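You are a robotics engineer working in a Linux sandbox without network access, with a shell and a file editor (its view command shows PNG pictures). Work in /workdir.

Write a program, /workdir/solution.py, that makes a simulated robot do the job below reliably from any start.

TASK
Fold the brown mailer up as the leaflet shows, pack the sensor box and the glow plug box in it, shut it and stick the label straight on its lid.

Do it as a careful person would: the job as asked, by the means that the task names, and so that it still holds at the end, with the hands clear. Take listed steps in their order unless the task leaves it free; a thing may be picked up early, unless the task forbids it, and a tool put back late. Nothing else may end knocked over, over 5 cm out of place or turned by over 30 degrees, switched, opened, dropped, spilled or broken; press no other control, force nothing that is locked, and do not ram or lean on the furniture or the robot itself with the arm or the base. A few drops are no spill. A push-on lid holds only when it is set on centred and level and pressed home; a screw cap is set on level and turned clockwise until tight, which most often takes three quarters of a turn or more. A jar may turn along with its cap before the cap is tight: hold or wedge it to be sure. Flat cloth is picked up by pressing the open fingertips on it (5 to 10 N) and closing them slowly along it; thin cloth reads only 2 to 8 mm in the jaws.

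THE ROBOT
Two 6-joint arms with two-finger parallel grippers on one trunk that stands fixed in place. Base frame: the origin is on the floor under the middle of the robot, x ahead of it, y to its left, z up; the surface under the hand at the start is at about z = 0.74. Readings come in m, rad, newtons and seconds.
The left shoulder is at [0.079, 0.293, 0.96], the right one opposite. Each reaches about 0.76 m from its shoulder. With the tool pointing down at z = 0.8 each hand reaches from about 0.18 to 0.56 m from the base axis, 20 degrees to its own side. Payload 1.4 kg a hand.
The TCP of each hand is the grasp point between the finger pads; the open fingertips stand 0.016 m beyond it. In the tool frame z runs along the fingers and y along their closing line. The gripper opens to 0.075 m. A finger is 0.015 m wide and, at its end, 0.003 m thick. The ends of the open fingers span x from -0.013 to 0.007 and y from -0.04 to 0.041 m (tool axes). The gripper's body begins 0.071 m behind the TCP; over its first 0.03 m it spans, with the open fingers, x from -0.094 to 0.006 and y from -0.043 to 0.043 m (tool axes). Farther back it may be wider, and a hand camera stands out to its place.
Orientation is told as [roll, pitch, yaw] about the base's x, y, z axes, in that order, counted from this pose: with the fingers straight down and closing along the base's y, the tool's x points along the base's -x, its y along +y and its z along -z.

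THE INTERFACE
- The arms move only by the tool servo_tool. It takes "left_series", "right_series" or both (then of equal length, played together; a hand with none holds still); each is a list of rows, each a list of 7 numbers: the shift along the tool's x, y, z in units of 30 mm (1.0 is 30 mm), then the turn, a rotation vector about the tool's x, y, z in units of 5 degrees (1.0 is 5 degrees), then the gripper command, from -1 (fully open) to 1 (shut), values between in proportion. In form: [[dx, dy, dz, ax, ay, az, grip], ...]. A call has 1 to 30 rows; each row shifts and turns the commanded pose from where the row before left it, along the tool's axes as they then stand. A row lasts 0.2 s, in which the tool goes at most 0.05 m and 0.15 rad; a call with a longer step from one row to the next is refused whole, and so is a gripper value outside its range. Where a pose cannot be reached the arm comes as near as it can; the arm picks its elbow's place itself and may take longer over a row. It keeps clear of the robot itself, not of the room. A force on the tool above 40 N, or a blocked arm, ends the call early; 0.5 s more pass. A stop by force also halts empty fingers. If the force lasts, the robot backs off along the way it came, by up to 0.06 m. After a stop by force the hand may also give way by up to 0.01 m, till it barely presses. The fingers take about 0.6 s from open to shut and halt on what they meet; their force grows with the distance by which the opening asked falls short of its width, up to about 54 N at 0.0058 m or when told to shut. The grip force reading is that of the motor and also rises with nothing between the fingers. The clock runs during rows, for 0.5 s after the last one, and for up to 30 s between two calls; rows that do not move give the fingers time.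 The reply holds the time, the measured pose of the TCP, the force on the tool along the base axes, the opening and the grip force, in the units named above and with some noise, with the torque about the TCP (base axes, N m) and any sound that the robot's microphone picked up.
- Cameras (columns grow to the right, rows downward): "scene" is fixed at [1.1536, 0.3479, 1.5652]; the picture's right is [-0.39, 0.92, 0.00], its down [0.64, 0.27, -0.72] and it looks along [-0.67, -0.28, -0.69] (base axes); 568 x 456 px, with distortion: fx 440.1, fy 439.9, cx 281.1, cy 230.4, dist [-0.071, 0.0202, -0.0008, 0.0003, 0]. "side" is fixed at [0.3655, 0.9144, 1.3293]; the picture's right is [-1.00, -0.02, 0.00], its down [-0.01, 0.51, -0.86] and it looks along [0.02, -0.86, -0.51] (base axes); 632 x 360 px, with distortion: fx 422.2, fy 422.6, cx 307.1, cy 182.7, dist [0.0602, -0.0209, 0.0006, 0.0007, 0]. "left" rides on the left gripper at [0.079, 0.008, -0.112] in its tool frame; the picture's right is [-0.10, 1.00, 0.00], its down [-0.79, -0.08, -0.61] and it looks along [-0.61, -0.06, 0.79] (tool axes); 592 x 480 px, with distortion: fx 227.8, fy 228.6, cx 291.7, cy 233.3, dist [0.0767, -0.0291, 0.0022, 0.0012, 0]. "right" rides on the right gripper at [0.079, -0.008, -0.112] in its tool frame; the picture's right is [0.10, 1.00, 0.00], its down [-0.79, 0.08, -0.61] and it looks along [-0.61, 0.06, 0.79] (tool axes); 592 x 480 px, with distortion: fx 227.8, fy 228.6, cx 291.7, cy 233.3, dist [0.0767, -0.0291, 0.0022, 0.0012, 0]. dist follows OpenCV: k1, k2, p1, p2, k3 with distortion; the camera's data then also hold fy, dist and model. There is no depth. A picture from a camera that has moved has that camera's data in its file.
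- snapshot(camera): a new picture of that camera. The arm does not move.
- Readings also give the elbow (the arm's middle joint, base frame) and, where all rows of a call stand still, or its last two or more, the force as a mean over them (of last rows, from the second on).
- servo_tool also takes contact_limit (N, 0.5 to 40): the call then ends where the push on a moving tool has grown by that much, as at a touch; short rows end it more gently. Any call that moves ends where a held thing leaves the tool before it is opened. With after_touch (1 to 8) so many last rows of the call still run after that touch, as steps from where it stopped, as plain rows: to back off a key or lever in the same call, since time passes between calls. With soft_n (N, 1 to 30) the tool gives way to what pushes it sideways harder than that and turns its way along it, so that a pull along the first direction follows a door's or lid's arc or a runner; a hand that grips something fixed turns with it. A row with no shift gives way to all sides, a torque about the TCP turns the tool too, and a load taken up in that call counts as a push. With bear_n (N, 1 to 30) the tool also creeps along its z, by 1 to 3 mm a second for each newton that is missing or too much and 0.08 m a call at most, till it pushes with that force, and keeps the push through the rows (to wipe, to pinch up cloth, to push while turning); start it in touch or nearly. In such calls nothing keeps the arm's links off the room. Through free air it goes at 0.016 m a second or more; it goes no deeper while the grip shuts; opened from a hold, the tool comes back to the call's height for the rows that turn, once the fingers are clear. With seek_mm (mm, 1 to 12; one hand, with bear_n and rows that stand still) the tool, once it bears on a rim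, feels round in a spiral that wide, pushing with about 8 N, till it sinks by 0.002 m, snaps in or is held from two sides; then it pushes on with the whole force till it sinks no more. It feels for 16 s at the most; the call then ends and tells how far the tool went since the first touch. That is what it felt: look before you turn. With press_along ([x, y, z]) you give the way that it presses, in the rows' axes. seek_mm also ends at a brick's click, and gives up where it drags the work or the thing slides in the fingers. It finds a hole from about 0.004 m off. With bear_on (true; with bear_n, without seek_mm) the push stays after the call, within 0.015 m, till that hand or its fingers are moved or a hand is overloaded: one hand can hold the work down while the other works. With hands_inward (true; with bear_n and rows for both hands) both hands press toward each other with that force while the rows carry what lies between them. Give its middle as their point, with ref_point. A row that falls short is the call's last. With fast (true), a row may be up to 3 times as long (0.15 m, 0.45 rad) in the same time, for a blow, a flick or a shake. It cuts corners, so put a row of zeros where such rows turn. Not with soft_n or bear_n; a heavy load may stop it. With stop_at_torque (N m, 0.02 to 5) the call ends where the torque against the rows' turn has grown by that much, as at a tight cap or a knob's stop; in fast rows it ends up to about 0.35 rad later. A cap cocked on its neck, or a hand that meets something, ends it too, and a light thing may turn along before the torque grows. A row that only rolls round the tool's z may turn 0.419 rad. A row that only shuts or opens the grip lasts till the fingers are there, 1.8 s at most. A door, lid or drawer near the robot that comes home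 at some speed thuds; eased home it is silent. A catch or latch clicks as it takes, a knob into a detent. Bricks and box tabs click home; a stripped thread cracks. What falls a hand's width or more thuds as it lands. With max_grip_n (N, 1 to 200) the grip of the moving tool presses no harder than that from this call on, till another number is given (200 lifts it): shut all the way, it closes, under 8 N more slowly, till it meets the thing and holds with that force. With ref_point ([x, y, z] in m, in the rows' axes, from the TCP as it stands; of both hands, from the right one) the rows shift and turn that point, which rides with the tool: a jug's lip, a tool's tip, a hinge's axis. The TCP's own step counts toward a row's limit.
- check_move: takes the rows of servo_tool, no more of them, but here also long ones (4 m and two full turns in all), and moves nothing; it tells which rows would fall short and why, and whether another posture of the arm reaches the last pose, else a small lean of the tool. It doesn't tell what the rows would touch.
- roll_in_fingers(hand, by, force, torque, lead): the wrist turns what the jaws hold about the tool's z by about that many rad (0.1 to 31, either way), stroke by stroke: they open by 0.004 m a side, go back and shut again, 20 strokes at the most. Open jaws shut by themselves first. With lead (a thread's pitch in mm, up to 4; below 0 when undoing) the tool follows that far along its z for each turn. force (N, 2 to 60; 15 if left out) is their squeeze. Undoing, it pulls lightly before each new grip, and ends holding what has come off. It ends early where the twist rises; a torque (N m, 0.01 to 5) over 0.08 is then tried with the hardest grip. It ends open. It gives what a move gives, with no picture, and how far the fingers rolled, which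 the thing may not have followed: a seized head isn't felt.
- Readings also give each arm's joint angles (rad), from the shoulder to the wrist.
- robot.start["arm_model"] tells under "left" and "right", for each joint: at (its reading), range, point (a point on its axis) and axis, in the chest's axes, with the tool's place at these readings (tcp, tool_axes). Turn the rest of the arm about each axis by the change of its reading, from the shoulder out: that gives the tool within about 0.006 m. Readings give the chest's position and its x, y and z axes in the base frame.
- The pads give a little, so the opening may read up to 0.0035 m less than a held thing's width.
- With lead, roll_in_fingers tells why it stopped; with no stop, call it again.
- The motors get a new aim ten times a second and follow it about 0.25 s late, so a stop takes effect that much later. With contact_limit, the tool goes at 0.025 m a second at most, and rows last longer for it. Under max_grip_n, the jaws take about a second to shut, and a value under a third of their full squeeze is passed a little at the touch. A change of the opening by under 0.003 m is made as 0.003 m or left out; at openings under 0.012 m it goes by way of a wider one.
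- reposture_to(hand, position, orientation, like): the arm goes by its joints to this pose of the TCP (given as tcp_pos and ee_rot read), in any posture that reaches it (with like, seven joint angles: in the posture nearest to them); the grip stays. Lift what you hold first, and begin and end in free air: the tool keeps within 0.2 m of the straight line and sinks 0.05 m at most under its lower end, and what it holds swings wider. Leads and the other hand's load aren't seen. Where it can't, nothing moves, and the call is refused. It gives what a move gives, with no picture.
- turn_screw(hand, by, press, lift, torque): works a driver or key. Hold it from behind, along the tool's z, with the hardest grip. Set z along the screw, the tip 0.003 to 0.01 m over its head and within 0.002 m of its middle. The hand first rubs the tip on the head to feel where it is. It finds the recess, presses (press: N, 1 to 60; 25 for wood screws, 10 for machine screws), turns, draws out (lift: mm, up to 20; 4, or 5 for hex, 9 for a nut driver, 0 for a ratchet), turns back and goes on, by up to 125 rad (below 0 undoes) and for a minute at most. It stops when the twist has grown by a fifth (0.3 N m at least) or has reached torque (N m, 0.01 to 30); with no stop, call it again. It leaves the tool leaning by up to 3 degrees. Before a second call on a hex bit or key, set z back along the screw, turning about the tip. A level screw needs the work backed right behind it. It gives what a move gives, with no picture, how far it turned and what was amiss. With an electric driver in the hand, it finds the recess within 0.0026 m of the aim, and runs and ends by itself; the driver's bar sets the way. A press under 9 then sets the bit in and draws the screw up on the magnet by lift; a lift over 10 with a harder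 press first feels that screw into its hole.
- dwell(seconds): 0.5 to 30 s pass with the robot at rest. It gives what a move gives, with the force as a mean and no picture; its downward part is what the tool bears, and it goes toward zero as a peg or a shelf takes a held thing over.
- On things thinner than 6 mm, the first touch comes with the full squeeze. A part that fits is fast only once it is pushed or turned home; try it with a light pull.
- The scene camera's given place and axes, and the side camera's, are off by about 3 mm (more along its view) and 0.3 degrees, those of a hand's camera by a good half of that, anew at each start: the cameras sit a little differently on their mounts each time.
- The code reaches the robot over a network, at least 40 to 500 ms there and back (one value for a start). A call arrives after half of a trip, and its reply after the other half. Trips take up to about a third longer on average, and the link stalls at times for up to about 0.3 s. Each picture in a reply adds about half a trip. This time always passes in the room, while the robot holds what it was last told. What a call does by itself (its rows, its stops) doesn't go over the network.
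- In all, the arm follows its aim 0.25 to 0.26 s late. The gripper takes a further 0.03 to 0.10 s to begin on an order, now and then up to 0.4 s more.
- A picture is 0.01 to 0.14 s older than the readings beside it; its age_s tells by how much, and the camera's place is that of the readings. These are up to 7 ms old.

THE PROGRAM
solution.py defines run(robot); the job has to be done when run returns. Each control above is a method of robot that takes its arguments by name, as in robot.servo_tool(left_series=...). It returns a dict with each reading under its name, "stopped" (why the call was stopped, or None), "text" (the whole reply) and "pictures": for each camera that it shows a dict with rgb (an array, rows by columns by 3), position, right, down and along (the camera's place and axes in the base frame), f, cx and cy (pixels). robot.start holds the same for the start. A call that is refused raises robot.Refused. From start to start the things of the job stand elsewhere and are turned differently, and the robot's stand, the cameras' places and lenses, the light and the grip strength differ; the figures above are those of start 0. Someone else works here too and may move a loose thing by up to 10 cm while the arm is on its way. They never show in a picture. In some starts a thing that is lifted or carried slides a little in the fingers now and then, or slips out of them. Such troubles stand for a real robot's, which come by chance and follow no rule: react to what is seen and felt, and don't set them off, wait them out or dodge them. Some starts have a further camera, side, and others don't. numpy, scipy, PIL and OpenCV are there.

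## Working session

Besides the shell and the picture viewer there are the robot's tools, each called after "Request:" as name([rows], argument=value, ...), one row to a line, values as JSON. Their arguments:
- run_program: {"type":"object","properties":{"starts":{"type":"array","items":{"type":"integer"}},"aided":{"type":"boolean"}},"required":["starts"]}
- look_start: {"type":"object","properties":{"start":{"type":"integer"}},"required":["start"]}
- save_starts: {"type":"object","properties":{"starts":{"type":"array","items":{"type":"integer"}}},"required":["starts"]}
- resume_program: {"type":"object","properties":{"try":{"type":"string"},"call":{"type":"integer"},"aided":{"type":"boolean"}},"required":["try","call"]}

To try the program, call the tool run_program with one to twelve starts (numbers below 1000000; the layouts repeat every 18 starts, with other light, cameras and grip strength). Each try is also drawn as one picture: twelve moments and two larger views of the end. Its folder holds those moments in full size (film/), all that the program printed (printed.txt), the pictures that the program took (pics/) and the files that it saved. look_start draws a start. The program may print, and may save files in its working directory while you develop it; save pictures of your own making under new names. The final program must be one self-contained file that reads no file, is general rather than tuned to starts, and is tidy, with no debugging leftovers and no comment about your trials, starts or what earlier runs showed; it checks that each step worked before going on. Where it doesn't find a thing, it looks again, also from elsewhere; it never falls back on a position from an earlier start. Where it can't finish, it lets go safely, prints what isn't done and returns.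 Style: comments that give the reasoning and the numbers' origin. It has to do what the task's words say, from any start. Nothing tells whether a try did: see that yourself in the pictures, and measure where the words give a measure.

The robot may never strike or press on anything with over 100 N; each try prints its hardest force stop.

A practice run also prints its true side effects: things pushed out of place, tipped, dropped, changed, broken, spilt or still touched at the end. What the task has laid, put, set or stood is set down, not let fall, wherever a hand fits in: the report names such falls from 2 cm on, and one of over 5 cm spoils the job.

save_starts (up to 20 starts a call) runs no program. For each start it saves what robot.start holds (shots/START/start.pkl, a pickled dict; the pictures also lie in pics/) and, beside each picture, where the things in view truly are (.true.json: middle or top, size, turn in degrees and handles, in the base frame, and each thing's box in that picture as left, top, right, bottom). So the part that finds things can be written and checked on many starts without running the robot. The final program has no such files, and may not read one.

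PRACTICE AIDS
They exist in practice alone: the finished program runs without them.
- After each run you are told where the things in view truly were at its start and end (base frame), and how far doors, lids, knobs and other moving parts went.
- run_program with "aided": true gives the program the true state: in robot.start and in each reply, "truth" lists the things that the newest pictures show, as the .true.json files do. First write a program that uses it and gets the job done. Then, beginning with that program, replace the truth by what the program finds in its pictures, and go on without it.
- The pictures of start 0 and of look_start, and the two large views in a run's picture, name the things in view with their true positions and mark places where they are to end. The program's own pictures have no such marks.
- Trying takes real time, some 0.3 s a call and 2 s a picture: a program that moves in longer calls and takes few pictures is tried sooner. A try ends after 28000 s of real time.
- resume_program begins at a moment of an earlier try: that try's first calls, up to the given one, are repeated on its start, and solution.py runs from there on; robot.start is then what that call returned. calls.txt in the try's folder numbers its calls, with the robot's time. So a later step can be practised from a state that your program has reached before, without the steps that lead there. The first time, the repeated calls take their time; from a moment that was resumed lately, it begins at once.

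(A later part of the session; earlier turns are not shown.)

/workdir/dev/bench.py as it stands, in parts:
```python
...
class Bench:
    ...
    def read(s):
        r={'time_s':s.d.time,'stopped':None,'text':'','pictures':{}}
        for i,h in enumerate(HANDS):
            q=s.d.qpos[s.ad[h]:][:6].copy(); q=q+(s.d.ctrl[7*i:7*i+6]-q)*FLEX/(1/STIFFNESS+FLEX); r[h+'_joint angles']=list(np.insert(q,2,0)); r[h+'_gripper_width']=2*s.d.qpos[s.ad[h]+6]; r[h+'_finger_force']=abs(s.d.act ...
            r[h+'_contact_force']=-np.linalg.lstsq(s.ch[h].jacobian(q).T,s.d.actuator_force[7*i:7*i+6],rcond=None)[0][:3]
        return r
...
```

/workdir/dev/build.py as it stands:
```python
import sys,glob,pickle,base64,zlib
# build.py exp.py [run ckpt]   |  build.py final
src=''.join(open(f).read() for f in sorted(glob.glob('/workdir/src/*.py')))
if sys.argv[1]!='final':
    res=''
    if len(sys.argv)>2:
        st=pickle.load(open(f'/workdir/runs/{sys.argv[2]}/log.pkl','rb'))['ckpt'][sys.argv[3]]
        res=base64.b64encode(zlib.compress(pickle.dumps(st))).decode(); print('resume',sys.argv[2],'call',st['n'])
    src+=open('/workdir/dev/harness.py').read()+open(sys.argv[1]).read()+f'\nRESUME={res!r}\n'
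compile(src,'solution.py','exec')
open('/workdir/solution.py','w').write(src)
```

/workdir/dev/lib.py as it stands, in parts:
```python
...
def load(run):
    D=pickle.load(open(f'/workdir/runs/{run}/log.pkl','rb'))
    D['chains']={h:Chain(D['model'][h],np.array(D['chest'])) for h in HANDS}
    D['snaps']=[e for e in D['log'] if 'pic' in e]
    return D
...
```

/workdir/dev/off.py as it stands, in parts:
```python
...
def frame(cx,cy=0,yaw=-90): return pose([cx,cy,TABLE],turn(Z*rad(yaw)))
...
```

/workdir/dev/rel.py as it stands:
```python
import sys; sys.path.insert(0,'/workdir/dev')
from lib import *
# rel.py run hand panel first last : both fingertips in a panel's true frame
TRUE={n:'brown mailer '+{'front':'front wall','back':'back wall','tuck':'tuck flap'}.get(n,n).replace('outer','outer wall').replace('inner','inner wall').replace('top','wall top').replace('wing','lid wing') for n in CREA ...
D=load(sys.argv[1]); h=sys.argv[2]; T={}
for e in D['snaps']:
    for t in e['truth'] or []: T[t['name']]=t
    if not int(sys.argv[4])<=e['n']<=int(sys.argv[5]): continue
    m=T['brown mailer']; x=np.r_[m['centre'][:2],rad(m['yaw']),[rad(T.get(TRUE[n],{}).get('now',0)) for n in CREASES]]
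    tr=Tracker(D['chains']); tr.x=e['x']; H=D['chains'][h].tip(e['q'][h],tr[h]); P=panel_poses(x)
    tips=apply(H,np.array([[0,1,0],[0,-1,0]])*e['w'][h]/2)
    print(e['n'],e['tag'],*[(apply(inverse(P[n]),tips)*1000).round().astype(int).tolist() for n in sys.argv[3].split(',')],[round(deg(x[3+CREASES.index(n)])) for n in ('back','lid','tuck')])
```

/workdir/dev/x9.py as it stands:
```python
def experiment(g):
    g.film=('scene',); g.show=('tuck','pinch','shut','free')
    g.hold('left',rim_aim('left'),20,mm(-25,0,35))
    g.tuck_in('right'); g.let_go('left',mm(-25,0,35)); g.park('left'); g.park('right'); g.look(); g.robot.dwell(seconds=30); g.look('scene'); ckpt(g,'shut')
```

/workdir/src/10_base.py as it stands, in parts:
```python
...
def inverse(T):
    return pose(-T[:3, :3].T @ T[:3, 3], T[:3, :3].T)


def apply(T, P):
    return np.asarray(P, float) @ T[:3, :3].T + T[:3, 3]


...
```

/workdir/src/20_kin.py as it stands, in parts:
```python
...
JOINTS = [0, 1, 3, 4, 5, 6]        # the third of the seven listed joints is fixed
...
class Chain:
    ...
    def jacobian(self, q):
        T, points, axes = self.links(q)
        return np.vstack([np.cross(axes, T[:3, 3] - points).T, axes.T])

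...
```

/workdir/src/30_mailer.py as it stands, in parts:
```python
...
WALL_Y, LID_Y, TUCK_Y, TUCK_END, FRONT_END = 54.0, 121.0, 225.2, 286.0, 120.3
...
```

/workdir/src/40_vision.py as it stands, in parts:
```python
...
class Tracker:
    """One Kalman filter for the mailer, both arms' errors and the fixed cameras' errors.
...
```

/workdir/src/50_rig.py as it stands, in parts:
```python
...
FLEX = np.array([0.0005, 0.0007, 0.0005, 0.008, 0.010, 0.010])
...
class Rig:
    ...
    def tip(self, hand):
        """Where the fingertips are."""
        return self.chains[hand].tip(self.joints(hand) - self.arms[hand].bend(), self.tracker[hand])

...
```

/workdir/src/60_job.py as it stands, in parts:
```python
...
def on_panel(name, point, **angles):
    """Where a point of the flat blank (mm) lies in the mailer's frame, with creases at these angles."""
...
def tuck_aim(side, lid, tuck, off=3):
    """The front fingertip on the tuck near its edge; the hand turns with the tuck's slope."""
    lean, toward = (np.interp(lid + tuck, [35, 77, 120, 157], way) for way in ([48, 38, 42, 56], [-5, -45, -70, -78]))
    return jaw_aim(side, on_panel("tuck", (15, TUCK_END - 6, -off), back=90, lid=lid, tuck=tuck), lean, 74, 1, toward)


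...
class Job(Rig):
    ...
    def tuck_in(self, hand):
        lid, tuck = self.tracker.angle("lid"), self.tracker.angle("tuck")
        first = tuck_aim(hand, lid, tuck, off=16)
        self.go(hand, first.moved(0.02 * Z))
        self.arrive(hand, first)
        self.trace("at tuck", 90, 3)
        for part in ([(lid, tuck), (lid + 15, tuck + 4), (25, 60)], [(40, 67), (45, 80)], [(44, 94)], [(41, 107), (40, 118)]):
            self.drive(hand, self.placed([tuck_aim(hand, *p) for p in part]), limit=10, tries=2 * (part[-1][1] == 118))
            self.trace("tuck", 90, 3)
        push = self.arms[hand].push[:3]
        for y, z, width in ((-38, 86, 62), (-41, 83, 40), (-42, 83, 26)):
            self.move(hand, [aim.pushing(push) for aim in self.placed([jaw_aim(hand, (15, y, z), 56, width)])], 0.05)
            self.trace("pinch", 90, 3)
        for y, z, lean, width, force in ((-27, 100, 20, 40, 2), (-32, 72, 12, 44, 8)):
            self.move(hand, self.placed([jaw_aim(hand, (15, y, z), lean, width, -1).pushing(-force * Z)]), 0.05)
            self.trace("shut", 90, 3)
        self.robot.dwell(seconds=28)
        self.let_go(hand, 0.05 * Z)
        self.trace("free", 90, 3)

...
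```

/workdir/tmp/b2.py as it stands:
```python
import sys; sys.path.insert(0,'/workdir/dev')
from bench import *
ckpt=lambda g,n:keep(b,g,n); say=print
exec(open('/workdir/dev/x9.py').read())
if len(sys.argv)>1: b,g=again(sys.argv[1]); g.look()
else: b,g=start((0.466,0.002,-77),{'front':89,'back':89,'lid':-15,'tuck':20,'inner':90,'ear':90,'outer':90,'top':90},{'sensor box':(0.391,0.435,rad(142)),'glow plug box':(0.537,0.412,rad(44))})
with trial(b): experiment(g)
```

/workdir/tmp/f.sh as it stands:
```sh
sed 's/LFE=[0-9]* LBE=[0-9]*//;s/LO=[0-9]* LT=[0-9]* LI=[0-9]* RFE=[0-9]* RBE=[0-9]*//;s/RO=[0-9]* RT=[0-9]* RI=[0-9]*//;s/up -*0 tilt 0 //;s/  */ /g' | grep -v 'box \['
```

```bash
cd /workdir && cat dev/bench.py dev/reach.py; python3 dev/rel.py 045_start1 right tuck,lid 631 690
```

```text
"""My own rough bench model (from my measurements) with a robot-like interface, to try motions quickly."""
import os; os.environ['MUJOCO_GL']='disable'; os.environ['OPENBLAS_NUM_THREADS']='1'
from scipy.spatial import ConvexHull
import sys; sys.path.insert(0,'/workdir/dev')
import mujoco, pickle, copy
from lib import *
_D=pickle.load(open('/workdir/runs/005_start5/log.pkl','rb')); MODEL,CHEST=_D['model'],_D['chest']; del _D
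def S(v): return ' '.join('%.6g'%x for x in np.ravel(v))
def Q(R): return S(Rotation.from_matrix(R).as_quat()[[3,0,1,2]])
def slab(rows,s): return np.array([(x,s*y,z) for z,x0,x1,t in rows for x in (x0,x1) for y in (0,t)])/1000
BENCH_BOXES={'sensor box':((75,42,21),0.06,'0.1 0.6 0.2 1'),'glow plug box':((115,30,19),0.05,'0.1 0.2 0.8 1')}
def xml(place,boxes,P):
    A=[];B=[];ACT=[];EQ=[]
    def mesh(name,V,extra): A.append(f'<mesh name="{name}" vertex="{S(V)}"/>'); return f'<geom type="mesh" mesh="{name}" {extra}/>'
    def panel(n):
        par,pt,ax,o=PANELS[n]; o=o.copy(); k=n.replace(' ','_')
        if n=='front': o=np.array([(-90,-54),(90,-54),(90,-120.3),(-90,-120.3)])/1000
        if 'outer' in n: o[:,1]*=0.995
        if 0: o=np.array([(a,b) for a in (o[:,0].min(),o[:,0].max()) for b in (o[:,1].min(),o[:,1].max())])
        V=np.vstack([np.c_[o,np.full(len(o),z)] for z in (0.0001,CARD-0.0001)])
        s=f'<body name="{k}" '+(f'pos="{place[0]} {place[1]} {TABLE}" quat="{Q(turn(Z*place[2]))}"><freejoint name="mailer"/>' if n=='floor' else '>')
        if n!='floor':
            L=np.ptp(o@ax[:2]) if 'wing' not in n else 0.096
            s+=f'<joint name="{k}" pos="{S(pt)}" axis="{S(ax)}" range="-1.22 3.3" stiffness="{P["k"]*L*10}" damping="{0.03*L*2}" armature="0.00005" frictionloss="0.01" solreffriction="0.004 1" solimpfriction="0.99 0.999 0.001"/>'
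        ex=f'class="card" density="{P["rho"]}"'
        if len(o)==4 and 'inner' not in n and 'top' not in n: c=(V.max(0)+V.min(0))/2; s+=f'<geom type="box" pos="{S(c)}" size="{S(np.ptp(V,axis=0)/2)}" {ex}/>'
        else: s+=mesh(k,V,ex)
        return s+''.join(panel(m) for m in NAMES if PANELS[m][0]==n)+'</body>'
    B.append(panel('floor'))
    for n,(x,y,a) in boxes.items():
        sz,kg,c=BENCH_BOXES[n]; B.append(f'<body name="{n}" pos="{x} {y} {TABLE+sz[2]/2000}" quat="{Q(turn(Z*a))}"><freejoint/><geom type="box" size="{S(np.array(sz)/2000)}" mass="{kg}" rgba="{c}" contype="1" conaffinity="7" friction="0.4"/></body>')
    for i,h in enumerate(HANDS):
        ch=Chain(MODEL[h],np.array(CHEST)); T,pts,axs=ch.links(ch.at); s=''; cc=f'class="arm" contype="{2<<i}" conaffinity="{7-(2<<i)}"'
        hub=pts[4]+axs[4]*((apply(T,[-0.044,0,0])-pts[4])@axs[4]); cm=np.vstack([pts[1:],apply(T,[-0.044,0,-0.135])])
        for j in range(6):
            s+=f'<body name="{h}{j}" gravcomp="1"><inertial pos="{S(cm[j])}" mass="{max(LINK_KG[j],0.2)}" diaginertia="0.001 0.001 0.001"/><joint name="{h}{j}" pos="{S(pts[j])}" axis="{S(axs[j])}" ref="{ch.at[j]}" range="{S(ch.range[j])}" frictionloss="{LAG[j]*STIFFNESS[j]*P["jf"]}" solreffriction="0.004 1" solimpfriction="0.99 0.999 0.001" armature="{0.03 if j<3 else 0.005}"/>'
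            if j==1: s+=f'<geom type="capsule" fromto="{S(pts[1])} {S(pts[2])}" size="0.035" {cc}/>'
            if j==2: s+=f'<geom type="capsule" fromto="{S(pts[2])} {S(pts[3])}" size="0.033" {cc}/>'
            if j==3: s+=f'<geom type="capsule" fromto="{S(pts[3])} {S(hub+unit(pts[4]-hub)*0.05)}" size="0.03" {cc}/>'
            if j==4: s+=f'<geom type="capsule" fromto="{S(hub)} {S(hub+unit(pts[4]-hub)*0.055)}" size="0.032" {cc}/>'
            ACT.append(f'<position joint="{h}{j}" kp="{P["ks"]/(1/STIFFNESS[j]+FLEX[j])}" kv="{7 if j<3 else 1.0}"/>')
        s+=f'<body name="{h}tip" pos="{S(T[:3,3])}" quat="{Q(T[:3,:3])}" gravcomp="1">'
        s+=f'<geom type="box" pos="-0.04 0 -0.087" size="0.054 0.045 0.015" mass="0.001" {cc}/><geom type="capsule" fromto="-0.044 0 -0.12 -0.044 0 -0.175" size="0.031" mass="0.001" {cc}/>'
        s+=f'<geom type="capsule" fromto="-0.02 0 -0.137 0.08 0 -0.137" size="0.006" mass="0.001" {cc}/><geom type="box" pos="0.088 0 -0.136" size="0.014 0.014 0.014" mass="0.001" {cc}/>'
        for sg,n in ((1,'a'),(-1,'b')):
            s+=f'<body name="{h}{n}" gravcomp="1"><joint name="{h}{n}" type="slide" axis="0 {sg} 0" range="0 0.0376" armature="0.3" damping="20"/>'
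            s+=mesh(f'{h}{n}1',slab([(0,-4,7,2.8),(-3,-6,8,3.6),(-16,-10,9,7.5),(-50,-12,12,17),(-72,-12,13,21)],sg),f'mass="0.02" {cc}')
            s+=mesh(f'{h}{n}2',slab([(-15,-9,0,7),(-33,-30,0,11),(-50,-49,0,17),(-72,-70,0,21)],sg),f'mass="0.02" {cc}')
            s+=mesh(f'{h}{n}3',slab([(-56,-55,-50,18),(-62,-94,-50,20),(-72,-94,-50,21)],sg),f'mass="0.02" {cc}')+'</body>'
        B.append(s+'</body>'*7); EQ.append(f'<joint joint1="{h}a" joint2="{h}b" solref="0.004 1" solimp="0.99 0.999 0.001"/>')
        ACT.append(f'<position joint="{h}a" kp="18000" kv="200" forcerange="-108 108"/>')
    return f'''<mujoco><compiler angle="radian"/><option timestep="0.002" integrator="implicitfast" cone="elliptic" impratio="10" noslip_iterations="3"><flag multiccd="enable"/></option>
<visual><global offwidth="900" offheight="700"/><headlight ambient=".45 .45 .45" diffuse=".5 .5 .5" specular="0 0 0"/></visual>
<default><geom solref="0.008 1" solimp="0.95 0.99 0.0005"/><default class="card"><geom rgba=".8 .6 .35 1" friction="{P["mc"]}" contype="1" conaffinity="7"/></default>
<default class="arm"><geom rgba=".35 .35 .38 1" friction="{P["mf"]}"/></default></default><asset>{"".join(A)}</asset>
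<worldbody><light pos="1 0.6 2" dir="-0.6 -0.5 -1" diffuse=".3 .3 .3" directional="true" castshadow="false"/><geom name="table" type="plane" pos="0 0 {TABLE}" size="1 1 .1" rgba=".8 .8 .78 1" friction="{P["mt"]}" priority="1" contype="1" conaffinity="7"/>
<geom name="beam" type="box" pos="{S((BEAM[1]+BEAM[2])/2)}" size="{S((BEAM[2]-BEAM[1])/2)}" rgba=".3 .3 .3 .4" contype="1" conaffinity="7"/>{"".join(B)}</worldbody>
<equality>{"".join(EQ)}</equality><actuator>{"".join(ACT)}</actuator></mujoco>'''
PAR=dict(k=0.15,rho=170,mt=0.4,mc=0.4,mf=0.6,jf=0.9,ks=1.0,share=0.55)
class Bench:
    Refused=RuntimeError
    def __init__(s,place=(0.37,0,-90),angles={},boxes={},**P):
        s.P={**PAR,**P}; s.m=m=mujoco.MjModel.from_xml_string(xml((place[0],place[1],rad(place[2])),boxes,s.P)); s.d=d=mujoco.MjData(m); s.boxes=list(boxes); s.boxes0=boxes
        s.ch={h:Chain(MODEL[h],np.array(CHEST)) for h in HANDS}; s.ad={h:m.joint(h+'0').qposadr[0] for h in HANDS}
        s.cj=np.array([m.joint(n.replace(' ','_')).qposadr[0] for n in CREASES]); s.ci=np.array([m.joint(n.replace(' ','_')).id for n in CREASES]); s.k0=m.jnt_stiffness[s.ci].copy()
        for n,a in angles.items():
            for k,c in enumerate(CREASES):
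                if c==n or c.endswith(' '+n): d.qpos[s.cj[k]]=rad(a)
        m.qpos_spring[s.cj]=d.qpos[s.cj]; s.peak=0; m.dof_frictionloss[m.jnt_dofadr[s.ci]]=s.k0*rad(0.7)
        s.cmd={};s.aim={};s.w={};s.wt={}; s.locked=set(); s.n=0; s.film=[]; s.ren=None; s.hits={}
        for i,h in enumerate(HANDS):
            q=s.ch[h].angles(tool([0.32,-SIDE[h]*0.3,0.98],-X)); d.qpos[s.ad[h]:][:8]=[*q,0.0375,0.0375]; s.aim[h]=q; s.cmd[h]=s.ch[h].tip(q)@inverse(TIP); s.w[h]=s.wt[h]=0.075; d.ctrl[7*i:7*i+7]=[*q,0.0375]
        s.latch(); s.wait(0.3); s.start=s.read(); s.start.update({'arm_model':MODEL,'chest position':CHEST,'pictures':{}})
    def latch(s):
        for side in HANDS:
            k=[CREASES.index(f'{side} {n}') for n in ('outer','top','inner')]
            if side in s.locked: continue
            e=apply(inverse(s.body('floor'))@s.body(side+'_inner'),mm(SIDE[side]*END_X,0,1.4))
            if abs(e[0])>0.0845 and e[2]<0.007 and s.d.qpos[s.cj[k[1]]]+s.d.qpos[s.cj[k[2]]]>2.8:
                s.locked.add(side); s.m.qpos_spring[s.cj[k]]=np.pi/2; s.m.jnt_stiffness[s.ci[k]]=8; s.click=True
    def crease(s):
        free=s.m.jnt_stiffness[s.ci]<5; a=s.d.qpos[s.cj]; r=s.m.qpos_spring[s.cj]; y=rad(10); k=s.P['share']
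        lo=k*(a-y); hi=k*(a+y); r=np.where(a>0,np.maximum(r,lo),np.minimum(r,hi))
        r=r+(a>0)*np.maximum((k+0.1)*(a-y)-r,0)*0.01/13+(a<0)*np.minimum((k+0.1)*(a+y)-r,0)*0.01/13
        r=np.where(r>0,np.minimum(r,np.maximum(a+1.2*y,0)),np.maximum(r,np.minimum(a-1.2*y,0)))
        s.m.qpos_spring[s.cj[free]]=r[free]
    def body(s,n): b=s.d.body(n); return pose(b.xpos,b.xmat.reshape(3,3))
    def tick(s):
        m,d=s.m,s.d
        for i,h in enumerate(HANDS):
            d.ctrl[7*i:7*i+6]+=0.1*(s.aim[h]-d.ctrl[7*i:7*i+6]); s.w[h]+=np.clip(s.wt[h]-s.w[h],-0.00125,0.00125); d.ctrl[7*i+6]=s.w[h]/2
        mujoco.mj_step(m,d,5)
        a=d.qpos[s.cj]; s.crease()
        if a.max()>1.3: s.latch()
    def wait(s,t):
        for _ in range(int(t*100)): s.tick()
    def read(s):
        r={'time_s':s.d.time,'stopped':None,'text':'','pictures':{}}
        for i,h in enumerate(HANDS):
            q=s.d.qpos[s.ad[h]:][:6].copy(); q=q+(s.d.ctrl[7*i:7*i+6]-q)*FLEX/(1/STIFFNESS+FLEX); r[h+'_joint angles']=list(np.insert(q,2,0)); r[h+'_gripper_width']=2*s.d.qpos[s.ad[h]+6]; r[h+'_finger_force']=abs(s.d.actuator_force[7*i+6])/2
            r[h+'_contact_force']=-np.linalg.lstsq(s.ch[h].jacobian(q).T,s.d.actuator_force[7*i:7*i+6],rcond=None)[0][:3]
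        return r
    def servo_tool(s,max_grip_n=None,contact_limit=None,**kw):
        s.n+=1; rows={h:kw[h+'_series'] for h in HANDS if h+'_series' in kw}; short={}; s.click=False
        for k in range(len(next(iter(rows.values())))):
            new={}
            for h,R in rows.items():
                r=np.array(R[k]); assert np.linalg.norm(r[:3])*0.03<=0.0501 and np.linalg.norm(r[3:6])*rad(5)<=0.1501,('long row',r)
                s.cmd[h]=s.cmd[h]@pose(r[:3]*0.03,turn(r[3:6]*rad(5))); q=s.ch[h].angles(s.cmd[h]@TIP); miss=-s.ch[h].margin(q); q=s.aim[h] if miss>0.5 else np.clip(q,*s.ch[h].range.T); new[h]=(s.aim[h],q)
                if miss>0.004: short[h+' hand out of reach']=miss
                s.wt[h]=(1-r[6])/2*0.075-(0.006 if r[6]>0.999 else 0)
                if max_grip_n: s.m.actuator_forcerange[7*HANDS.index(h)+6,0]=-2*min(54,max_grip_n)
            for t in range(20):
                for h,(a,b) in new.items(): s.aim[h]=a+(b-a)*(t+1)/20
                s.tick()
            s.note()
        s.wait(0.7); s.note(); r={**s.read(),**short}
        if s.click: r['sound']='click'
        return r
    def dwell(s,seconds): s.wait(seconds); return s.read()
    def contacts(s,least=0.3):
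        out={}; f=np.zeros(6)
        for i,c in enumerate(s.d.contact):
            mujoco.mj_contactForce(s.m,s.d,i,f); n=tuple(s.m.geom(g).name or s.m.body(s.m.geom_bodyid[g]).name for g in c.geom); out[n]=out.get(n,0)+f[0]
        return {k:v for k,v in out.items() if v>least}
    def note(s):
        for k,v in s.contacts().items():
            if any(n[-1].isdigit() or n.endswith('tip') for n in k) or 'beam' in k or (k[0][:-1] in HANDS and k[1][:-1] in HANDS): s.hits[k]=max(s.hits.get(k,0),v)
    def state(s):
        T=s.body('floor'); return np.r_[T[:2,3],np.arctan2(T[1,0],T[0,0]),s.d.qpos[s.cj]]
    def text(s):
        x=s.state(); T=s.body('floor'); ab=lambda n:''.join(w[0] for w in n.split()).upper() if ' ' in n else n
        return f'({x[0]*1000:.0f},{x[1]*1000:.0f},{deg(x[2]):.0f}) up {1000*(T[2,3]-TABLE):.0f} tilt {deg(np.arccos(min(1,T[2,2]))):.0f} '+' '.join(f'{ab(n)}={deg(a):.0f}' for n,a in zip(CREASES,x[3:]) if abs(a)>0.05)
    def shot(s,label='',az=0,el=30,span=0.44,size=(360,270)):
        m,d=s.m,s.d
        if s.ren is None:
            s.ren=[]; sph=unit(np.array([(np.cos(a)*np.cos(e),np.sin(a)*np.cos(e),np.sin(e)) for a in rad(np.arange(0,360,45)) for e in rad([-60,0,60])]))
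                t,z=m.geom_type[g],m.geom_size[g]
                if t==7: i=m.geom_dataid[g]; V=m.mesh_vert[m.mesh_vertadr[i]:][:m.mesh_vertnum[i]].astype(float)
                elif t==6 and m.geom(g).name!='beam': V=np.array([(a,b,c) for a in(-1,1) for b in(-1,1) for c in(-1,1)])*z
                elif t==3 and m.body(m.geom_bodyid[g]).name[-1] not in '12': V=np.vstack([sph*z[0]+Z*z[1],sph*z[0]-Z*z[1]])
                else: continue
                H=ConvexHull(V); s.ren.append((g,V,H.simplices,H.equations[:,:3]))
        x=s.state(); a=x[2]+rad(90+az); f=np.r_[np.cos(rad(el))*heading(a)[:2],-np.sin(rad(el))]; r=heading(a-np.pi/2); R=np.array([r,np.cross(f,r),f]); w,h=size
        im=np.full((h,w,3),225,np.uint8); zb=np.full((h,w),9.0); c=np.array([x[0],x[1],0.815])
        for g,V,F,N in s.ren:
            G=d.geom_xmat[g].reshape(3,3); P=(V@G.T+d.geom_xpos[g]-c)@R.T; uv=P[:,:2]*w/span+[w/2,h/2]; n=N@G.T@R.T; col=m.geom_rgba[g][2::-1]*255; bn=m.body(m.geom_bodyid[g]).name
            if 'ear' in bn or 'wing' in bn or bn=='tuck' or 'inner' in bn: col=col*[0.8,0.85,1.1]
            for t,nn in zip(F,n):
                if nn[2]>-1e-3: continue
                p=uv[t]; lo=np.maximum(np.floor(p.min(0)).astype(int),0); hi=np.minimum(np.ceil(p.max(0)).astype(int)+1,size)
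                if (hi<=lo).any(): continue
                k=np.zeros((hi[1]-lo[1],hi[0]-lo[0]),np.uint8); cv2.fillConvexPoly(k,((p-lo)*8).astype(np.int32),1,shift=3)
                z=np.clip(P[t[0],2]-(nn[0]*(np.arange(lo[0],hi[0])[None]-p[0,0])+nn[1]*(np.arange(lo[1],hi[1])[:,None]-p[0,1]))*span/w/nn[2],P[t,2].min(),P[t,2].max())
                Zb=zb[lo[1]:hi[1],lo[0]:hi[0]]; ok=(k>0)&(z<Zb); Zb[ok]=z[ok]; im[lo[1]:hi[1],lo[0]:hi[0]][ok]=np.clip(col*(0.7+0.5*nn@unit([0.4,-0.7,-0.6])),0,255)
        im[np.abs(cv2.Laplacian(np.minimum(zb,1),cv2.CV_64F))>0.012]//=2; cv2.putText(im,label,(3,14),0,0.5,(0,0,255),1); s.film.append(im)
    def save(s): return dict(d=copy.copy(s.d),spring=s.m.qpos_spring.copy(),k=s.m.jnt_stiffness.copy(),fr=s.m.actuator_forcerange.copy(),py=copy.deepcopy((s.cmd,s.aim,s.w,s.wt,s.locked,s.peak)))
    def load(s,st):
        s.d=copy.copy(st['d']); s.m.qpos_spring[:]=st['spring']; s.m.jnt_stiffness[:]=st['k']; s.m.actuator_forcerange[:]=st['fr']; s.cmd,s.aim,s.w,s.wt,s.locked,s.peak=copy.deepcopy(st['py'])
class BJob(Job):
    noise=0
    def look(s,*a,**k):
        x=s.robot.state()
        for n in s.robot.boxes:
            T=s.robot.body(n); h=np.array(BENCH_BOXES[n][0])/2000; s.things[n]=block(shifted(T,-h[2]*Z),h*[-1,-1,0],h*[1,1,2])
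            if np.linalg.norm(T[:2,3]-x[:2])<0.08: del s.things[n]; M=inverse(s.robot.body('floor'))@T; print('   ',n,M[:3,3]*1000,deg(turn_of(M[:3,:3])).round())
        s.tracker.x[:len(x)]=x+s.noise*np.r_[0.001,0.001,0.007,np.full(len(x)-3,0.03)]*np.random.randn(len(x))
    show=None
    def trace(s,label,az=None,el=30):
        if s.show is not None and label not in s.show: return
        b=s.robot; c={k:v for k,v in b.contacts().items() if any(n[:-1] in HANDS or n[:-3] in HANDS for n in k)}
        print(f'{label:9s} t={b.d.time:.0f}',b.text(),'|',' '.join(f'{k[0]}/{k[1]}:{v:.0f}' for k,v in c.items()).replace('right','R').replace('left','L'),'| hits '+' '.join(f'{k[0]}/{k[1]}:{v:.0f}' for k,v in b.hits.items()) if b.hits else ''); b.hits={}
        for a in ([] if az is None else np.atleast_1d(az)): b.shot(label,a,el)
def start(*a,**k):
    b=Bench(*a,**k); g=BJob(b); g.look(); return b,g
def keep(b,g,name): pickle.dump((b.save(),{h:{k:v for k,v in a.__dict__.items() if k!='chain'} for h,a in g.arms.items()},g.tracker.x,g.reading,b.P,b.boxes0),open(f'/workdir/tmp/bench_{name}.pkl','wb'))
def again(name):
    st,arms,x,r,P,boxes=pickle.load(open(f'/workdir/tmp/bench_{name}.pkl','rb')); b,g=start(boxes=boxes,**P); b.load(st); g.tracker.x=x; g.reading=r
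    for h in HANDS: g.arms[h].__dict__.update(arms[h])
    return b,g
import contextlib,traceback,time
@contextlib.contextmanager
def trial(b,cols=4):
    t0=time.time()
    try: yield
    except Exception: traceback.print_exc(limit=-6); b.shot('error',60)
    print('%.0fs calls %d'%(time.time()-t0,b.n))
    if b.film: grid(b.film,cols)
import sys; sys.path.insert(0,'/workdir/dev')
from bench import *
CH={h:Chain(MODEL[h],np.array(CHEST)) for h in HANDS}
def frames(P):
    P=np.array(P,float); T=np.zeros((len(P),4,4)); c,s=np.cos(rad(P[:,2])),np.sin(rad(P[:,2]))
    T[:,0,0]=T[:,1,1]=c; T[:,0,1]=-s; T[:,1,0]=s; T[:,2,2]=T[:,3,3]=1; T[:,:2,3]=P[:,:2]; T[:,2,3]=TABLE; return T
def judge(hand,aim,P):
    q=CH[hand].angles(frames(P)@aim.at); m=CH[hand].margin(q); qq=np.nan_to_num(q)
    slack=np.minimum(qq-CH[hand].range[:,0],CH[hand].range[:,1]-qq); m=np.where(m==-1,-1,np.minimum(m,(3.1-qq[:,2]-0.0)*9))
    return m,slack.argmin(1)+1,clearance(arm_balls(CH[hand],qq,aim.width or 0),[BEAM])
def table(needs,P):
    print(' '*14+' '.join('%3.0f,%3.0f,%4.0f'%(p[0]*100,p[1]*100,p[2]) for p in P))
    for name,hand,aim in needs:
        m,j,c=judge(hand,aim,P); print('%-13s '%name+' '.join('   far      ' if a==-1 else ('%4.0f J%d '%(deg(a),b))+('B%3.0f'%(d*1000) if d<0.03 else '    ') for a,b,d in zip(m,j,c)))
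def region(needs,yaws,xs=np.arange(0.46,0.27,-0.03),ys=np.arange(0.18,-0.13,-0.03)):
    rows=['']*len(xs)
    for yaw in yaws:
        P=[(x,y,yaw) for x in xs for y in ys]; sc=np.full(len(P),9.)
        for name,hand,aim in needs:
            m,j,c=judge(hand,aim,P); sc=np.minimum(sc,np.minimum(deg(m)/2,c*1000/4))
        for i,r in enumerate(sc.reshape(len(xs),-1)): rows[i]+=''.join('.' if v<0 else str(int(v)) for v in r)+'  '
    print('     '+''.join('%-13d'%y for y in yaws)); print('\n'.join('%.2f '%x+r for x,r in zip(xs,rows)))
def mkstate(cx,cy,yaw,**ang):
    x=np.r_[cx,cy,rad(yaw),np.zeros(len(CREASES))]
    for n,a in ang.items():
        n=n.replace('_',' ')
        for k,c in enumerate(CREASES):
            if c==n or c.endswith(' '+n): x[3+k]=rad(a)
    return x
def off_panel(C,name,T):
    p=apply(inverse(T),C); o=PANELS[name][3]; e=np.roll(o,-1,0)-o; w=p[...,None,:2]-o
    t=np.clip((w*e).sum(-1)/(e*e).sum(-1),0,1); d=np.linalg.norm(w-t[...,None]*e,axis=-1).min(-1); cr=e[:,0]*w[...,1]-e[:,1]*w[...,0]
    ins=(np.abs(p[...,0])<0.09)&(p[...,1]<-0.054)&(p[...,1]>-0.1203) if name=='front' else (cr>=-2e-5).all(-1)|(cr<=2e-5).all(-1)
    return np.hypot(np.where(ins,0,d),np.maximum(np.abs(p[...,2]-CARD/2)-CARD/2,0))
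def rate(hand,Ts,states,width=0,skip=2,names=NAMES,other=None):
    """Ts (N,4,4) in mailer frame -> joint margin deg, clearance mm from panels, table, beam, other; worst over states"""
    out=np.full((len(Ts),5),999.)
    for i,st in enumerate(states):
        P=panel_poses(st); q=CH[hand].angles(P['floor']@Ts); m=CH[hand].margin(q); out[:,0]=np.minimum(out[:,0],deg(m)); ok=out[:,0]>0
        if not ok.any(): break
        C,r=arm_balls(CH[hand],q[ok],width); keep=np.ones(len(r),bool); keep[:skip]=False; keep[9:9+skip]=False; Ck,rk=C[:,keep],r[keep]
        new=np.c_[np.min([(off_panel(Ck,n,P[n])-rk).min(1) for n in names],0),(Ck[...,2]-rk-TABLE).min(1),clearance((C,r),[BEAM]),
                  np.ones(len(C)) if other is None else apart((C,r),arm_balls(CH[OTHER[hand]],CH[OTHER[hand]].angles(P['floor']@other.at),other.width or 0))]*1000
        out[ok,1:]=np.minimum(out[ok,1:],new)
    return out
def search(hand,side,points,states,cams=range(-180,180,15),leans=range(0,70,8),tos=range(-180,180,15),top=5,need=(15,8,5,20,35),**k):
    G=[(p,c,l,t) for p in points for l in leans for t in (tos if l else [0]) for c in cams]
    Ts=np.array([at(side,g[0],*g[1:]).at for g in G]); R=rate(hand,Ts,states,**k); sc=np.where(R[:,0]>0,(R/np.array(need)).min(1),-9)
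    for i in np.argsort(-sc)[:top]: print('  %.2f'%sc[i],G[i],R[i].round().astype(int))
def truth_of(st): return {t['name']:t for f in glob.glob(f'/workdir/shots/{st}/pics/*.true.json') for t in json.load(open(f))['things']}
def feeder_of(st):
    t=truth_of(st)['label']; return block(pose(t['centre'],turn(Z*rad(t['yaw']))),mm(-62,-42,-75),mm(62,105,12))
def table2(needs,P,things):
    print('   '+' '.join('%3.0f,%3.0f,%4.0f    '%(p[0]*100,p[1]*100,p[2]) for p in P))
    for k,(hand,aim) in enumerate(needs):
        m,j,c=judge(hand,aim,P); f=clearance(arm_balls(CH[hand],np.nan_to_num(CH[hand].angles(frames(P)@aim.at)),aim.width or 0),things)
        if min(m.min()/0.35,c.min()/0.03,f.min()/0.03)<1: print('%2d '%k+' '.join('   far          ' if a==-1 else ('%3.0f J%d '%(deg(a),b) if a<0.35 else ' '*7)+('B%3.0f'%(d*1000) if d<0.03 else '    ')+(' F%3.0f'%(e*1000) if e<0.03 else '     ') for a,b,d,e in zip(m,j,c,f)))
652 tuck [[15, 284, -4], [23, 221, -41]] [[15, 252, 54], [23, 264, -18]] [91, 18, 69]
659 tuck [[17, 333, 32], [24, 267, -1]] [[17, 190, 108], [24, 226, 44]] [91, 10, 93]
661 tuck [[16, 332, 33], [23, 267, -1]] [[16, 180, 103], [23, 222, 43]] [91, 10, 97]
664 tuck [[17, 329, 36], [24, 265, 0]] [[17, 158, 88], [24, 213, 39]] [91, 4, 110]
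666 pinch [[15, 323, 23], [23, 266, 0]] [[15, 164, 81], [23, 209, 38]] [91, 9, 115]
668 pinch [[18, 304, 8], [23, 264, 2]] [[18, 186, 70], [23, 209, 36]] [91, 23, 115]
670 pinch [[22, 287, -1], [25, 261, 4]] [[22, 202, 58], [25, 208, 33]] [91, 42, 115]
672 shut [[19, 318, 103], [20, 280, 89]] [[19, 169, 127], [20, 167, 86]] [91, 18, 66]
674 shut [[19, 329, 136], [20, 286, 127]] [[19, 143, 150], [20, 134, 108]] [91, 18, 66]
677 free [[16, 310, 99], [18, 271, 78]] [[16, 195, 127], [18, 189, 84]] [91, 15, 54]
681 look [[325, 359, 4], [368, 358, 3]] [[325, 301, 112], [368, 301, 110]] [91, 15, 54]
682 look [[325, 359, 4], [368, 358, 3]] [[325, 301, 112], [368, 301, 110]] [91, 15, 54]
683 look [[325, 359, 4], [368, 358, 3]] [[325, 301, 112], [368, 301, 110]] [91, 15, 54]
684 look [[325, 359, 4], [368, 358, 3]] [[325, 301, 112], [368, 301, 110]] [91, 15, 55]
686 look [[325, 359, 4], [368, 358, 3]] [[325, 301, 112], [368, 301, 110]] [91, 15, 55]
```

```bash
cd /workdir && cat runs/045_start1/printed.txt | cut -c1-220 | head -30; python3 - <<'E'
import sys; sys.path.insert(0,'/workdir/dev')
from lib import *
D=load('045_start1')
tr=Tracker(D['chains'])
for e in D['log']:
    if e['name']=='servo_tool' and 640<=e['n']<=661:
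        tr.x=e['x']; q=np.array(e['r']['right_joint angles'])[JOINTS]; ch=D['chains']['right']
        H=inverse(tr.frame)@ch.tip(q-ch.jacobian(e['qd']['right']).T@e['push']['right']*FLEX,tr['right']); G=inverse(tr.frame)@ch.tip(e['qd']['right'],tr['right'])
        w=e['r']['right_gripper_width']; t=apply(H,np.array([[0,1,0],[0,-1,0]])*w/2)[0]*1000; gt=apply(G,np.array([[0,1,0],[0,-1,0]])*w/2)[0]*1000
        print(e['n'],t.round(1),gt.round(1),'d %.1f'%np.hypot(t[1]-54,t[2]-68.4),(tr.frame[:3,:3].T@e['push']['right'][:3]).round(1))
E
```

```text
[652 t=821] tuck  l off[0.3 1.5 0.8] F[ 0.  0. -20.] r off[-0.8 2.2 2.4] F[0.6 -0.6 1. ] w0.0/73.3 | (406,13,-94) front=89 back=91 lid=18 tuck=69 LFE=90 LBE=90 LW=100 LO=90 LT=80 LI=99 RFE=90 RBE=90 RW=98 RO=90 RT=82 RI=
[659 t=826] tuck  l off[0.3 1.5 0.8] F[ 0.  0. -20.] r off[1.6 0.3 -0. ] F[-0.4 0.9 -0.7] w0.0/73.6 | lid=10 tuck=93
[661 t=827] tuck  l off[0.3 1.5 0.8] F[ 0.  0. -20.] r off[1.3 -2.2 0.8] F[-0.7 0.9 -0.8] w0.0/73.6 | tuck=97
[664 t=828] tuck  l off[0.3 1.5 0.8] F[ 0.  0. -20.] r off[1.9 -0.4 -1.7] F[-1.6 2.7 -2. ] w0.0/73.6 | lid=4 tuck=110
[666 t=830] pinch  l off[0.3 1.5 0.8] F[ 0.  0. -20.] r off[1.  3.3 12.2] F[-1.6 2.7 -2. ] w0.0/62.1 | lid=9 tuck=115
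[668 t=830] pinch  l off[0.3 1.5 0.8] F[ 0.  0. -20.] r off[3.9 2.9 17.7] F[-1.6 2.7 -2. ] w0.0/40.8 | lid=23
[670 t=832] pinch  l off[0.1 1.6 0.6] F[ 0.  0. -20.] r off[7.1 -2.7 6.7] F[-1.6 2.7 -2. ] w0.0/26.0 | lid=42
[672 t=834] shut  l off[0.1 1.9 1. ] F[ 0.  0. -20.] r off[ 6.2 -12.9 -14.5] F[0. 0. -2.] w0.0/40.3 | (410,13,-92) lid=18 tuck=66
[674 t=836] shut  l off[0.1 1.9 1. ] F[ 0.  0. -20.] r off[ 6.4 -16.1 -23.1] F[0. 0. -8.] w0.0/43.4 | 
[677 t=866] free  l off[0.1 1.9 1. ] F[ 0.  0. -20.] w0.0/43.4 | lid=15 tuck=54
    sensor box [-13.9  25.5  13. ] 0 0
    glow plug box [ -9.8 -35.4  12. ] 2 0
[684 t=875] look 0.76  err [-0.  -0.1] -0.4
    sensor box [-13.9  25.5  13. ] 0 0
    glow plug box [ -9.8 -35.4  12. ] 2 0
[686 t=906] look 0.84  err [ 0.3 -0.4] -0.4
== ckpt shut call 686 t=906
== ckpt end call 686 t=906
640 [ 13.1  62.6 226.6] [ 15.   62.6 224.9] d 158.4 [ 1.3 -0.5  3.7]
641 [ 15.7  52.2 218.8] [ 15.   51.9 217.7] d 150.4 [ 1.6 -0.6  3.7]
642 [ 13.6  43.4 219.8] [ 14.9  41.4 215.6] d 151.7 [ 1.4 -0.6  3.6]
643 [ 14.3  32.5 217. ] [ 14.9  31.1 213.5] d 150.1 [ 1.4 -0.7  3.1]
644 [ 14.9  23.5 214.4] [ 14.9  20.8 211.4] d 149.2 [ 1.3 -0.6  2.6]
645 [ 15.   12.8 209.4] [ 15.   10.6 209.3] d 146.9 [ 1.1 -0.9  2.2]
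646 [ 15.2   3.2 205. ] [ 14.9   1.4 203. ] d 145.8 [ 1.4 -1.3  2.6]
647 [ 14.7  -8.1 198.4] [ 14.8  -7.8 196.8] d 144.1 [ 1.2 -1.5  2.5]
648 [ 14.8 -17.7 192.6] [ 14.7 -17.  190.6] d 143.4 [ 1.1 -1.3  2.2]
649 [ 14.3 -28.2 185.4] [ 14.8 -26.1 184.4] d 143.0 [ 0.8 -1.   1.6]
650 [ 14.4 -33.9 180.1] [ 14.9 -35.1 178.2] d 142.2 [ 0.7 -0.5  1.3]
651 [ 13.9 -42.  174.8] [ 15.1 -44.  172.1] d 143.3 [ 0.6 -0.6  1. ]
653 [ 14.4 -52.7 163.3] [ 15.  -49.8 163.1] d 142.8 [ 0.6 -0.8  0.8]
654 [ 15.4 -56.5 156. ] [ 15.  -55.4 154.2] d 141.0 [ 0.5 -0.2  0.5]
655 [ 16.2 -61.6 144. ] [ 15.  -61.  145.3] d 138.1 [ 0.2  0.5 -0.3]
656 [ 16.5 -66.6 136.8] [ 15.  -66.6 136.5] d 138.7 [0.2 0.2 0.2]
657 [ 16.1 -67.2 126.9] [ 15.  -66.8 125.4] d 134.6 [-0.   0.3  0. ]
658 [ 16.4 -66.8 114.4] [ 15.  -67.  114.3] d 129.2 [-0.4  0.9 -0.7]
660 [ 16.3 -60.6 106.6] [ 15.  -58.2 105.6] d 120.8 [-0.7  0.9 -0.8]
```

```bash
cd /workdir && python3 - <<'E'
import re
s=open('src/60_job.py').read()
s=s.replace('''on_panel("tuck", (15, TUCK_END - 6, -off), back=90''','''on_panel("tuck", (15, TUCK_END - 19, -off), back=90''')
s=s.replace('''([(lid, tuck), (lid + 15, tuck + 4), (25, 60)], [(40, 67), (45, 80)], [(44, 94)], [(41, 107), (40, 118)])''','''([(lid, tuck), (lid + 12, tuck + 8), (20, 68)], [(32, 76), (39, 86)], [(41, 98)], [(41, 108), (41, 116)])''').replace("part[-1][1] == 118","part[-1][1] == 116")
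s=s.replace('''((-38, 86, 62), (-41, 83, 40), (-42, 83, 26))''','''((-36, 96, 60), (-40, 87, 40), (-42, 83, 26))''')
open('src/60_job.py','w').write(s)
E
python3 tmp/b2.py wings | sh tmp/f.sh
```

```text
tuck t=194 (409,21,-90) front=90 back=91 lid=24 tuck=57 LW=91 RW=90 | tuck/Ra:1 L_top/La:14 L_top/Lb:4 
tuck t=198 (409,20,-90) front=90 back=89 lid=48 tuck=69 LW=91 RW=90 | tuck/Ra:3 L_top/La:14 L_top/Lb:5 
tuck t=199 (409,20,-90) front=90 back=84 lid=58 tuck=73 LW=91 RW=90 | tuck/Ra:3 L_top/La:14 L_top/Lb:4 
tuck t=201 (411,20,-89) front=90 back=83 lid=60 tuck=90 LW=91 RW=90 | tuck/Ra:5 L_top/La:14 L_top/Lb:4 
pinch t=202 (414,19,-87) front=90 back=83 lid=69 tuck=87 LW=91 RW=90 | tuck/Ra:5 L_top/La:13 L_top/Lb:4 
pinch t=203 (417,19,-85) front=90 back=83 lid=75 tuck=80 LW=91 RW=90 | tuck/Ra:4 L_top/La:13 L_top/Lb:4 
pinch t=204 (417,19,-85) front=90 back=83 lid=79 tuck=72 LW=91 RW=90 | tuck/Ra:3 L_top/La:13 L_top/Lb:4 
shut t=207 (418,19,-85) front=90 back=91 lid=71 tuck=50 LW=91 RW=90 | lid/Rb:1 L_top/La:13 L_top/Lb:4 
shut t=208 (418,19,-85) front=91 back=91 lid=87 tuck=46 LW=91 RW=90 | lid/Rb:7 L_top/La:14 L_top/Lb:5 
free t=238 (418,19,-85) front=90 back=91 lid=56 tuck=49 LW=91 RW=90 | L_top/La:13 L_top/Lb:4 
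17s calls 34
```

View /workdir/tmp/a.png

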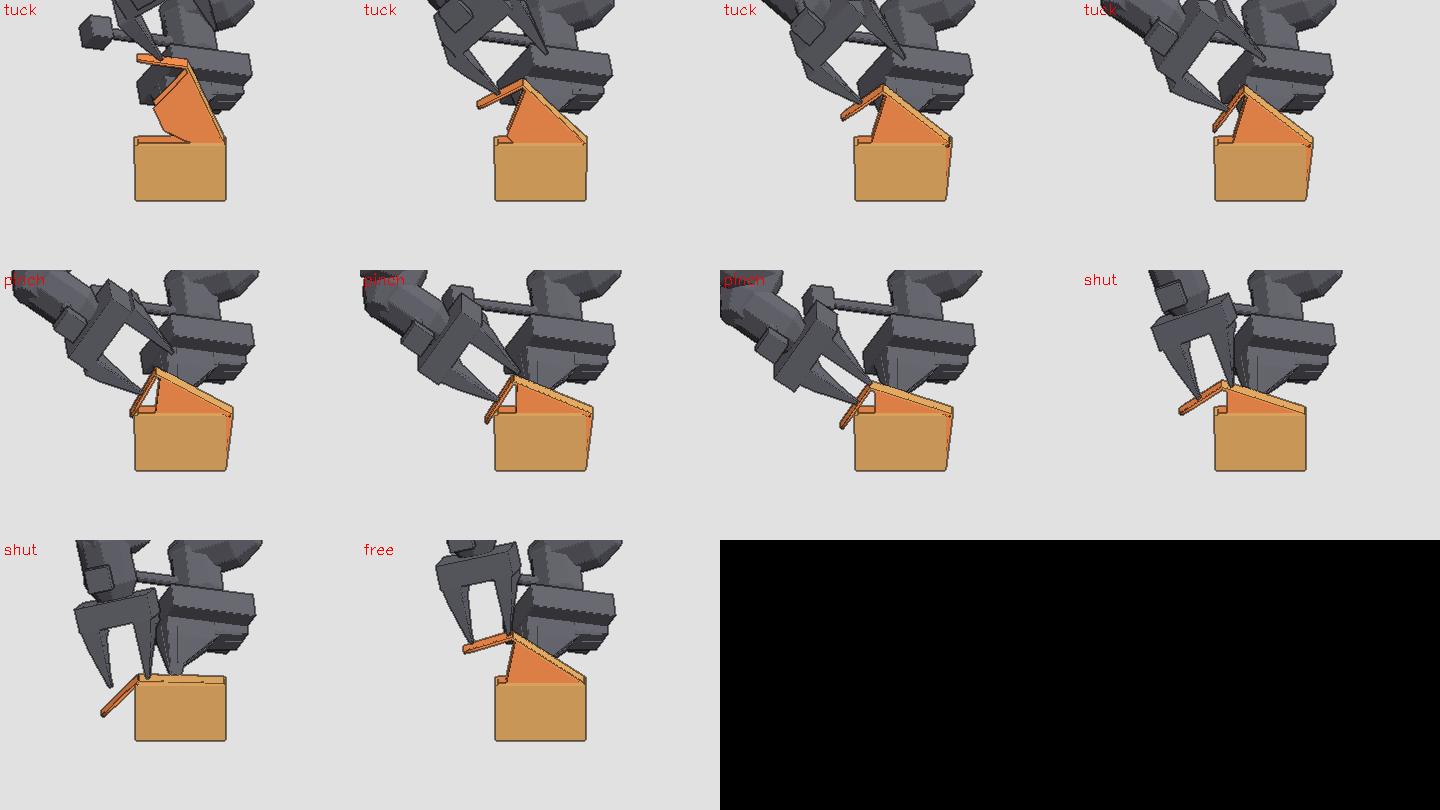

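```bash
cd /workdir && python3 - <<'E'
s=open('src/60_job.py').read()
s=s.replace('TUCK_END - 19, -off','TUCK_END - 16, -off')
s=s.replace('''([(lid, tuck), (lid + 12, tuck + 8), (20, 68)], [(32, 76), (39, 86)], [(41, 98)], [(41, 108), (41, 116)])''','''([(lid, tuck), (lid + 15, tuck + 3), (25, 58)], [(36, 66), (40, 80)], [(40, 94)], [(38, 107), (39, 116)])''')
open('src/60_job.py','w').write(s)
E
python3 tmp/b2.py wings | sh tmp/f.sh; python3 dev/build.py dev/x9.py 044_start1 wings
```

```text
tuck t=194 (409,21,-90) front=90 back=91 lid=26 tuck=55 LW=91 RW=90 | tuck/Ra:1 L_top/La:14 L_top/Lb:5 
tuck t=198 (409,21,-90) front=90 back=91 lid=44 tuck=70 LW=91 RW=90 | tuck/Ra:2 L_top/La:14 L_top/Lb:4 
tuck t=199 (409,21,-90) front=90 back=85 lid=52 tuck=77 LW=91 RW=90 | tuck/Ra:3 L_top/La:14 L_top/Lb:4 
tuck t=201 (410,20,-89) front=90 back=83 lid=54 tuck=96 LW=91 RW=90 | tuck/Ra:4 L_top/La:14 L_top/Lb:4 
pinch t=202 (411,20,-89) front=90 back=83 lid=64 tuck=97 LW=91 RW=90 | tuck/Ra:5 L_top/La:14 L_top/Lb:4 
pinch t=203 (412,20,-88) front=87 back=83 lid=69 tuck=94 LW=91 RW=90 | lid/Rb:0 tuck/Ra:4 L_top/La:14 L_top/Lb:4 
pinch t=205 (412,20,-88) front=84 back=83 lid=77 tuck=90 LW=91 RW=90 | lid/Rb:4 tuck/Ra:5 L_top/La:14 L_top/Lb:4 
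shut t=207 (412,20,-88) front=83 back=83 lid=74 tuck=89 LW=91 RW=90 | lid/Rb:3 L_top/La:14 L_top/Lb:5 
shut t=209 (412,20,-88) front=88 back=91 lid=92 tuck=87 LW=91 RW=90 | lid/Rb:5 L_top/La:14 L_top/Lb:4 
free t=238 (412,19,-88) front=88 back=91 lid=92 tuck=87 LW=91 RW=90 | L_top/La:13 L_top/Lb:4 
14s calls 34
resume 044_start1 call 631
```

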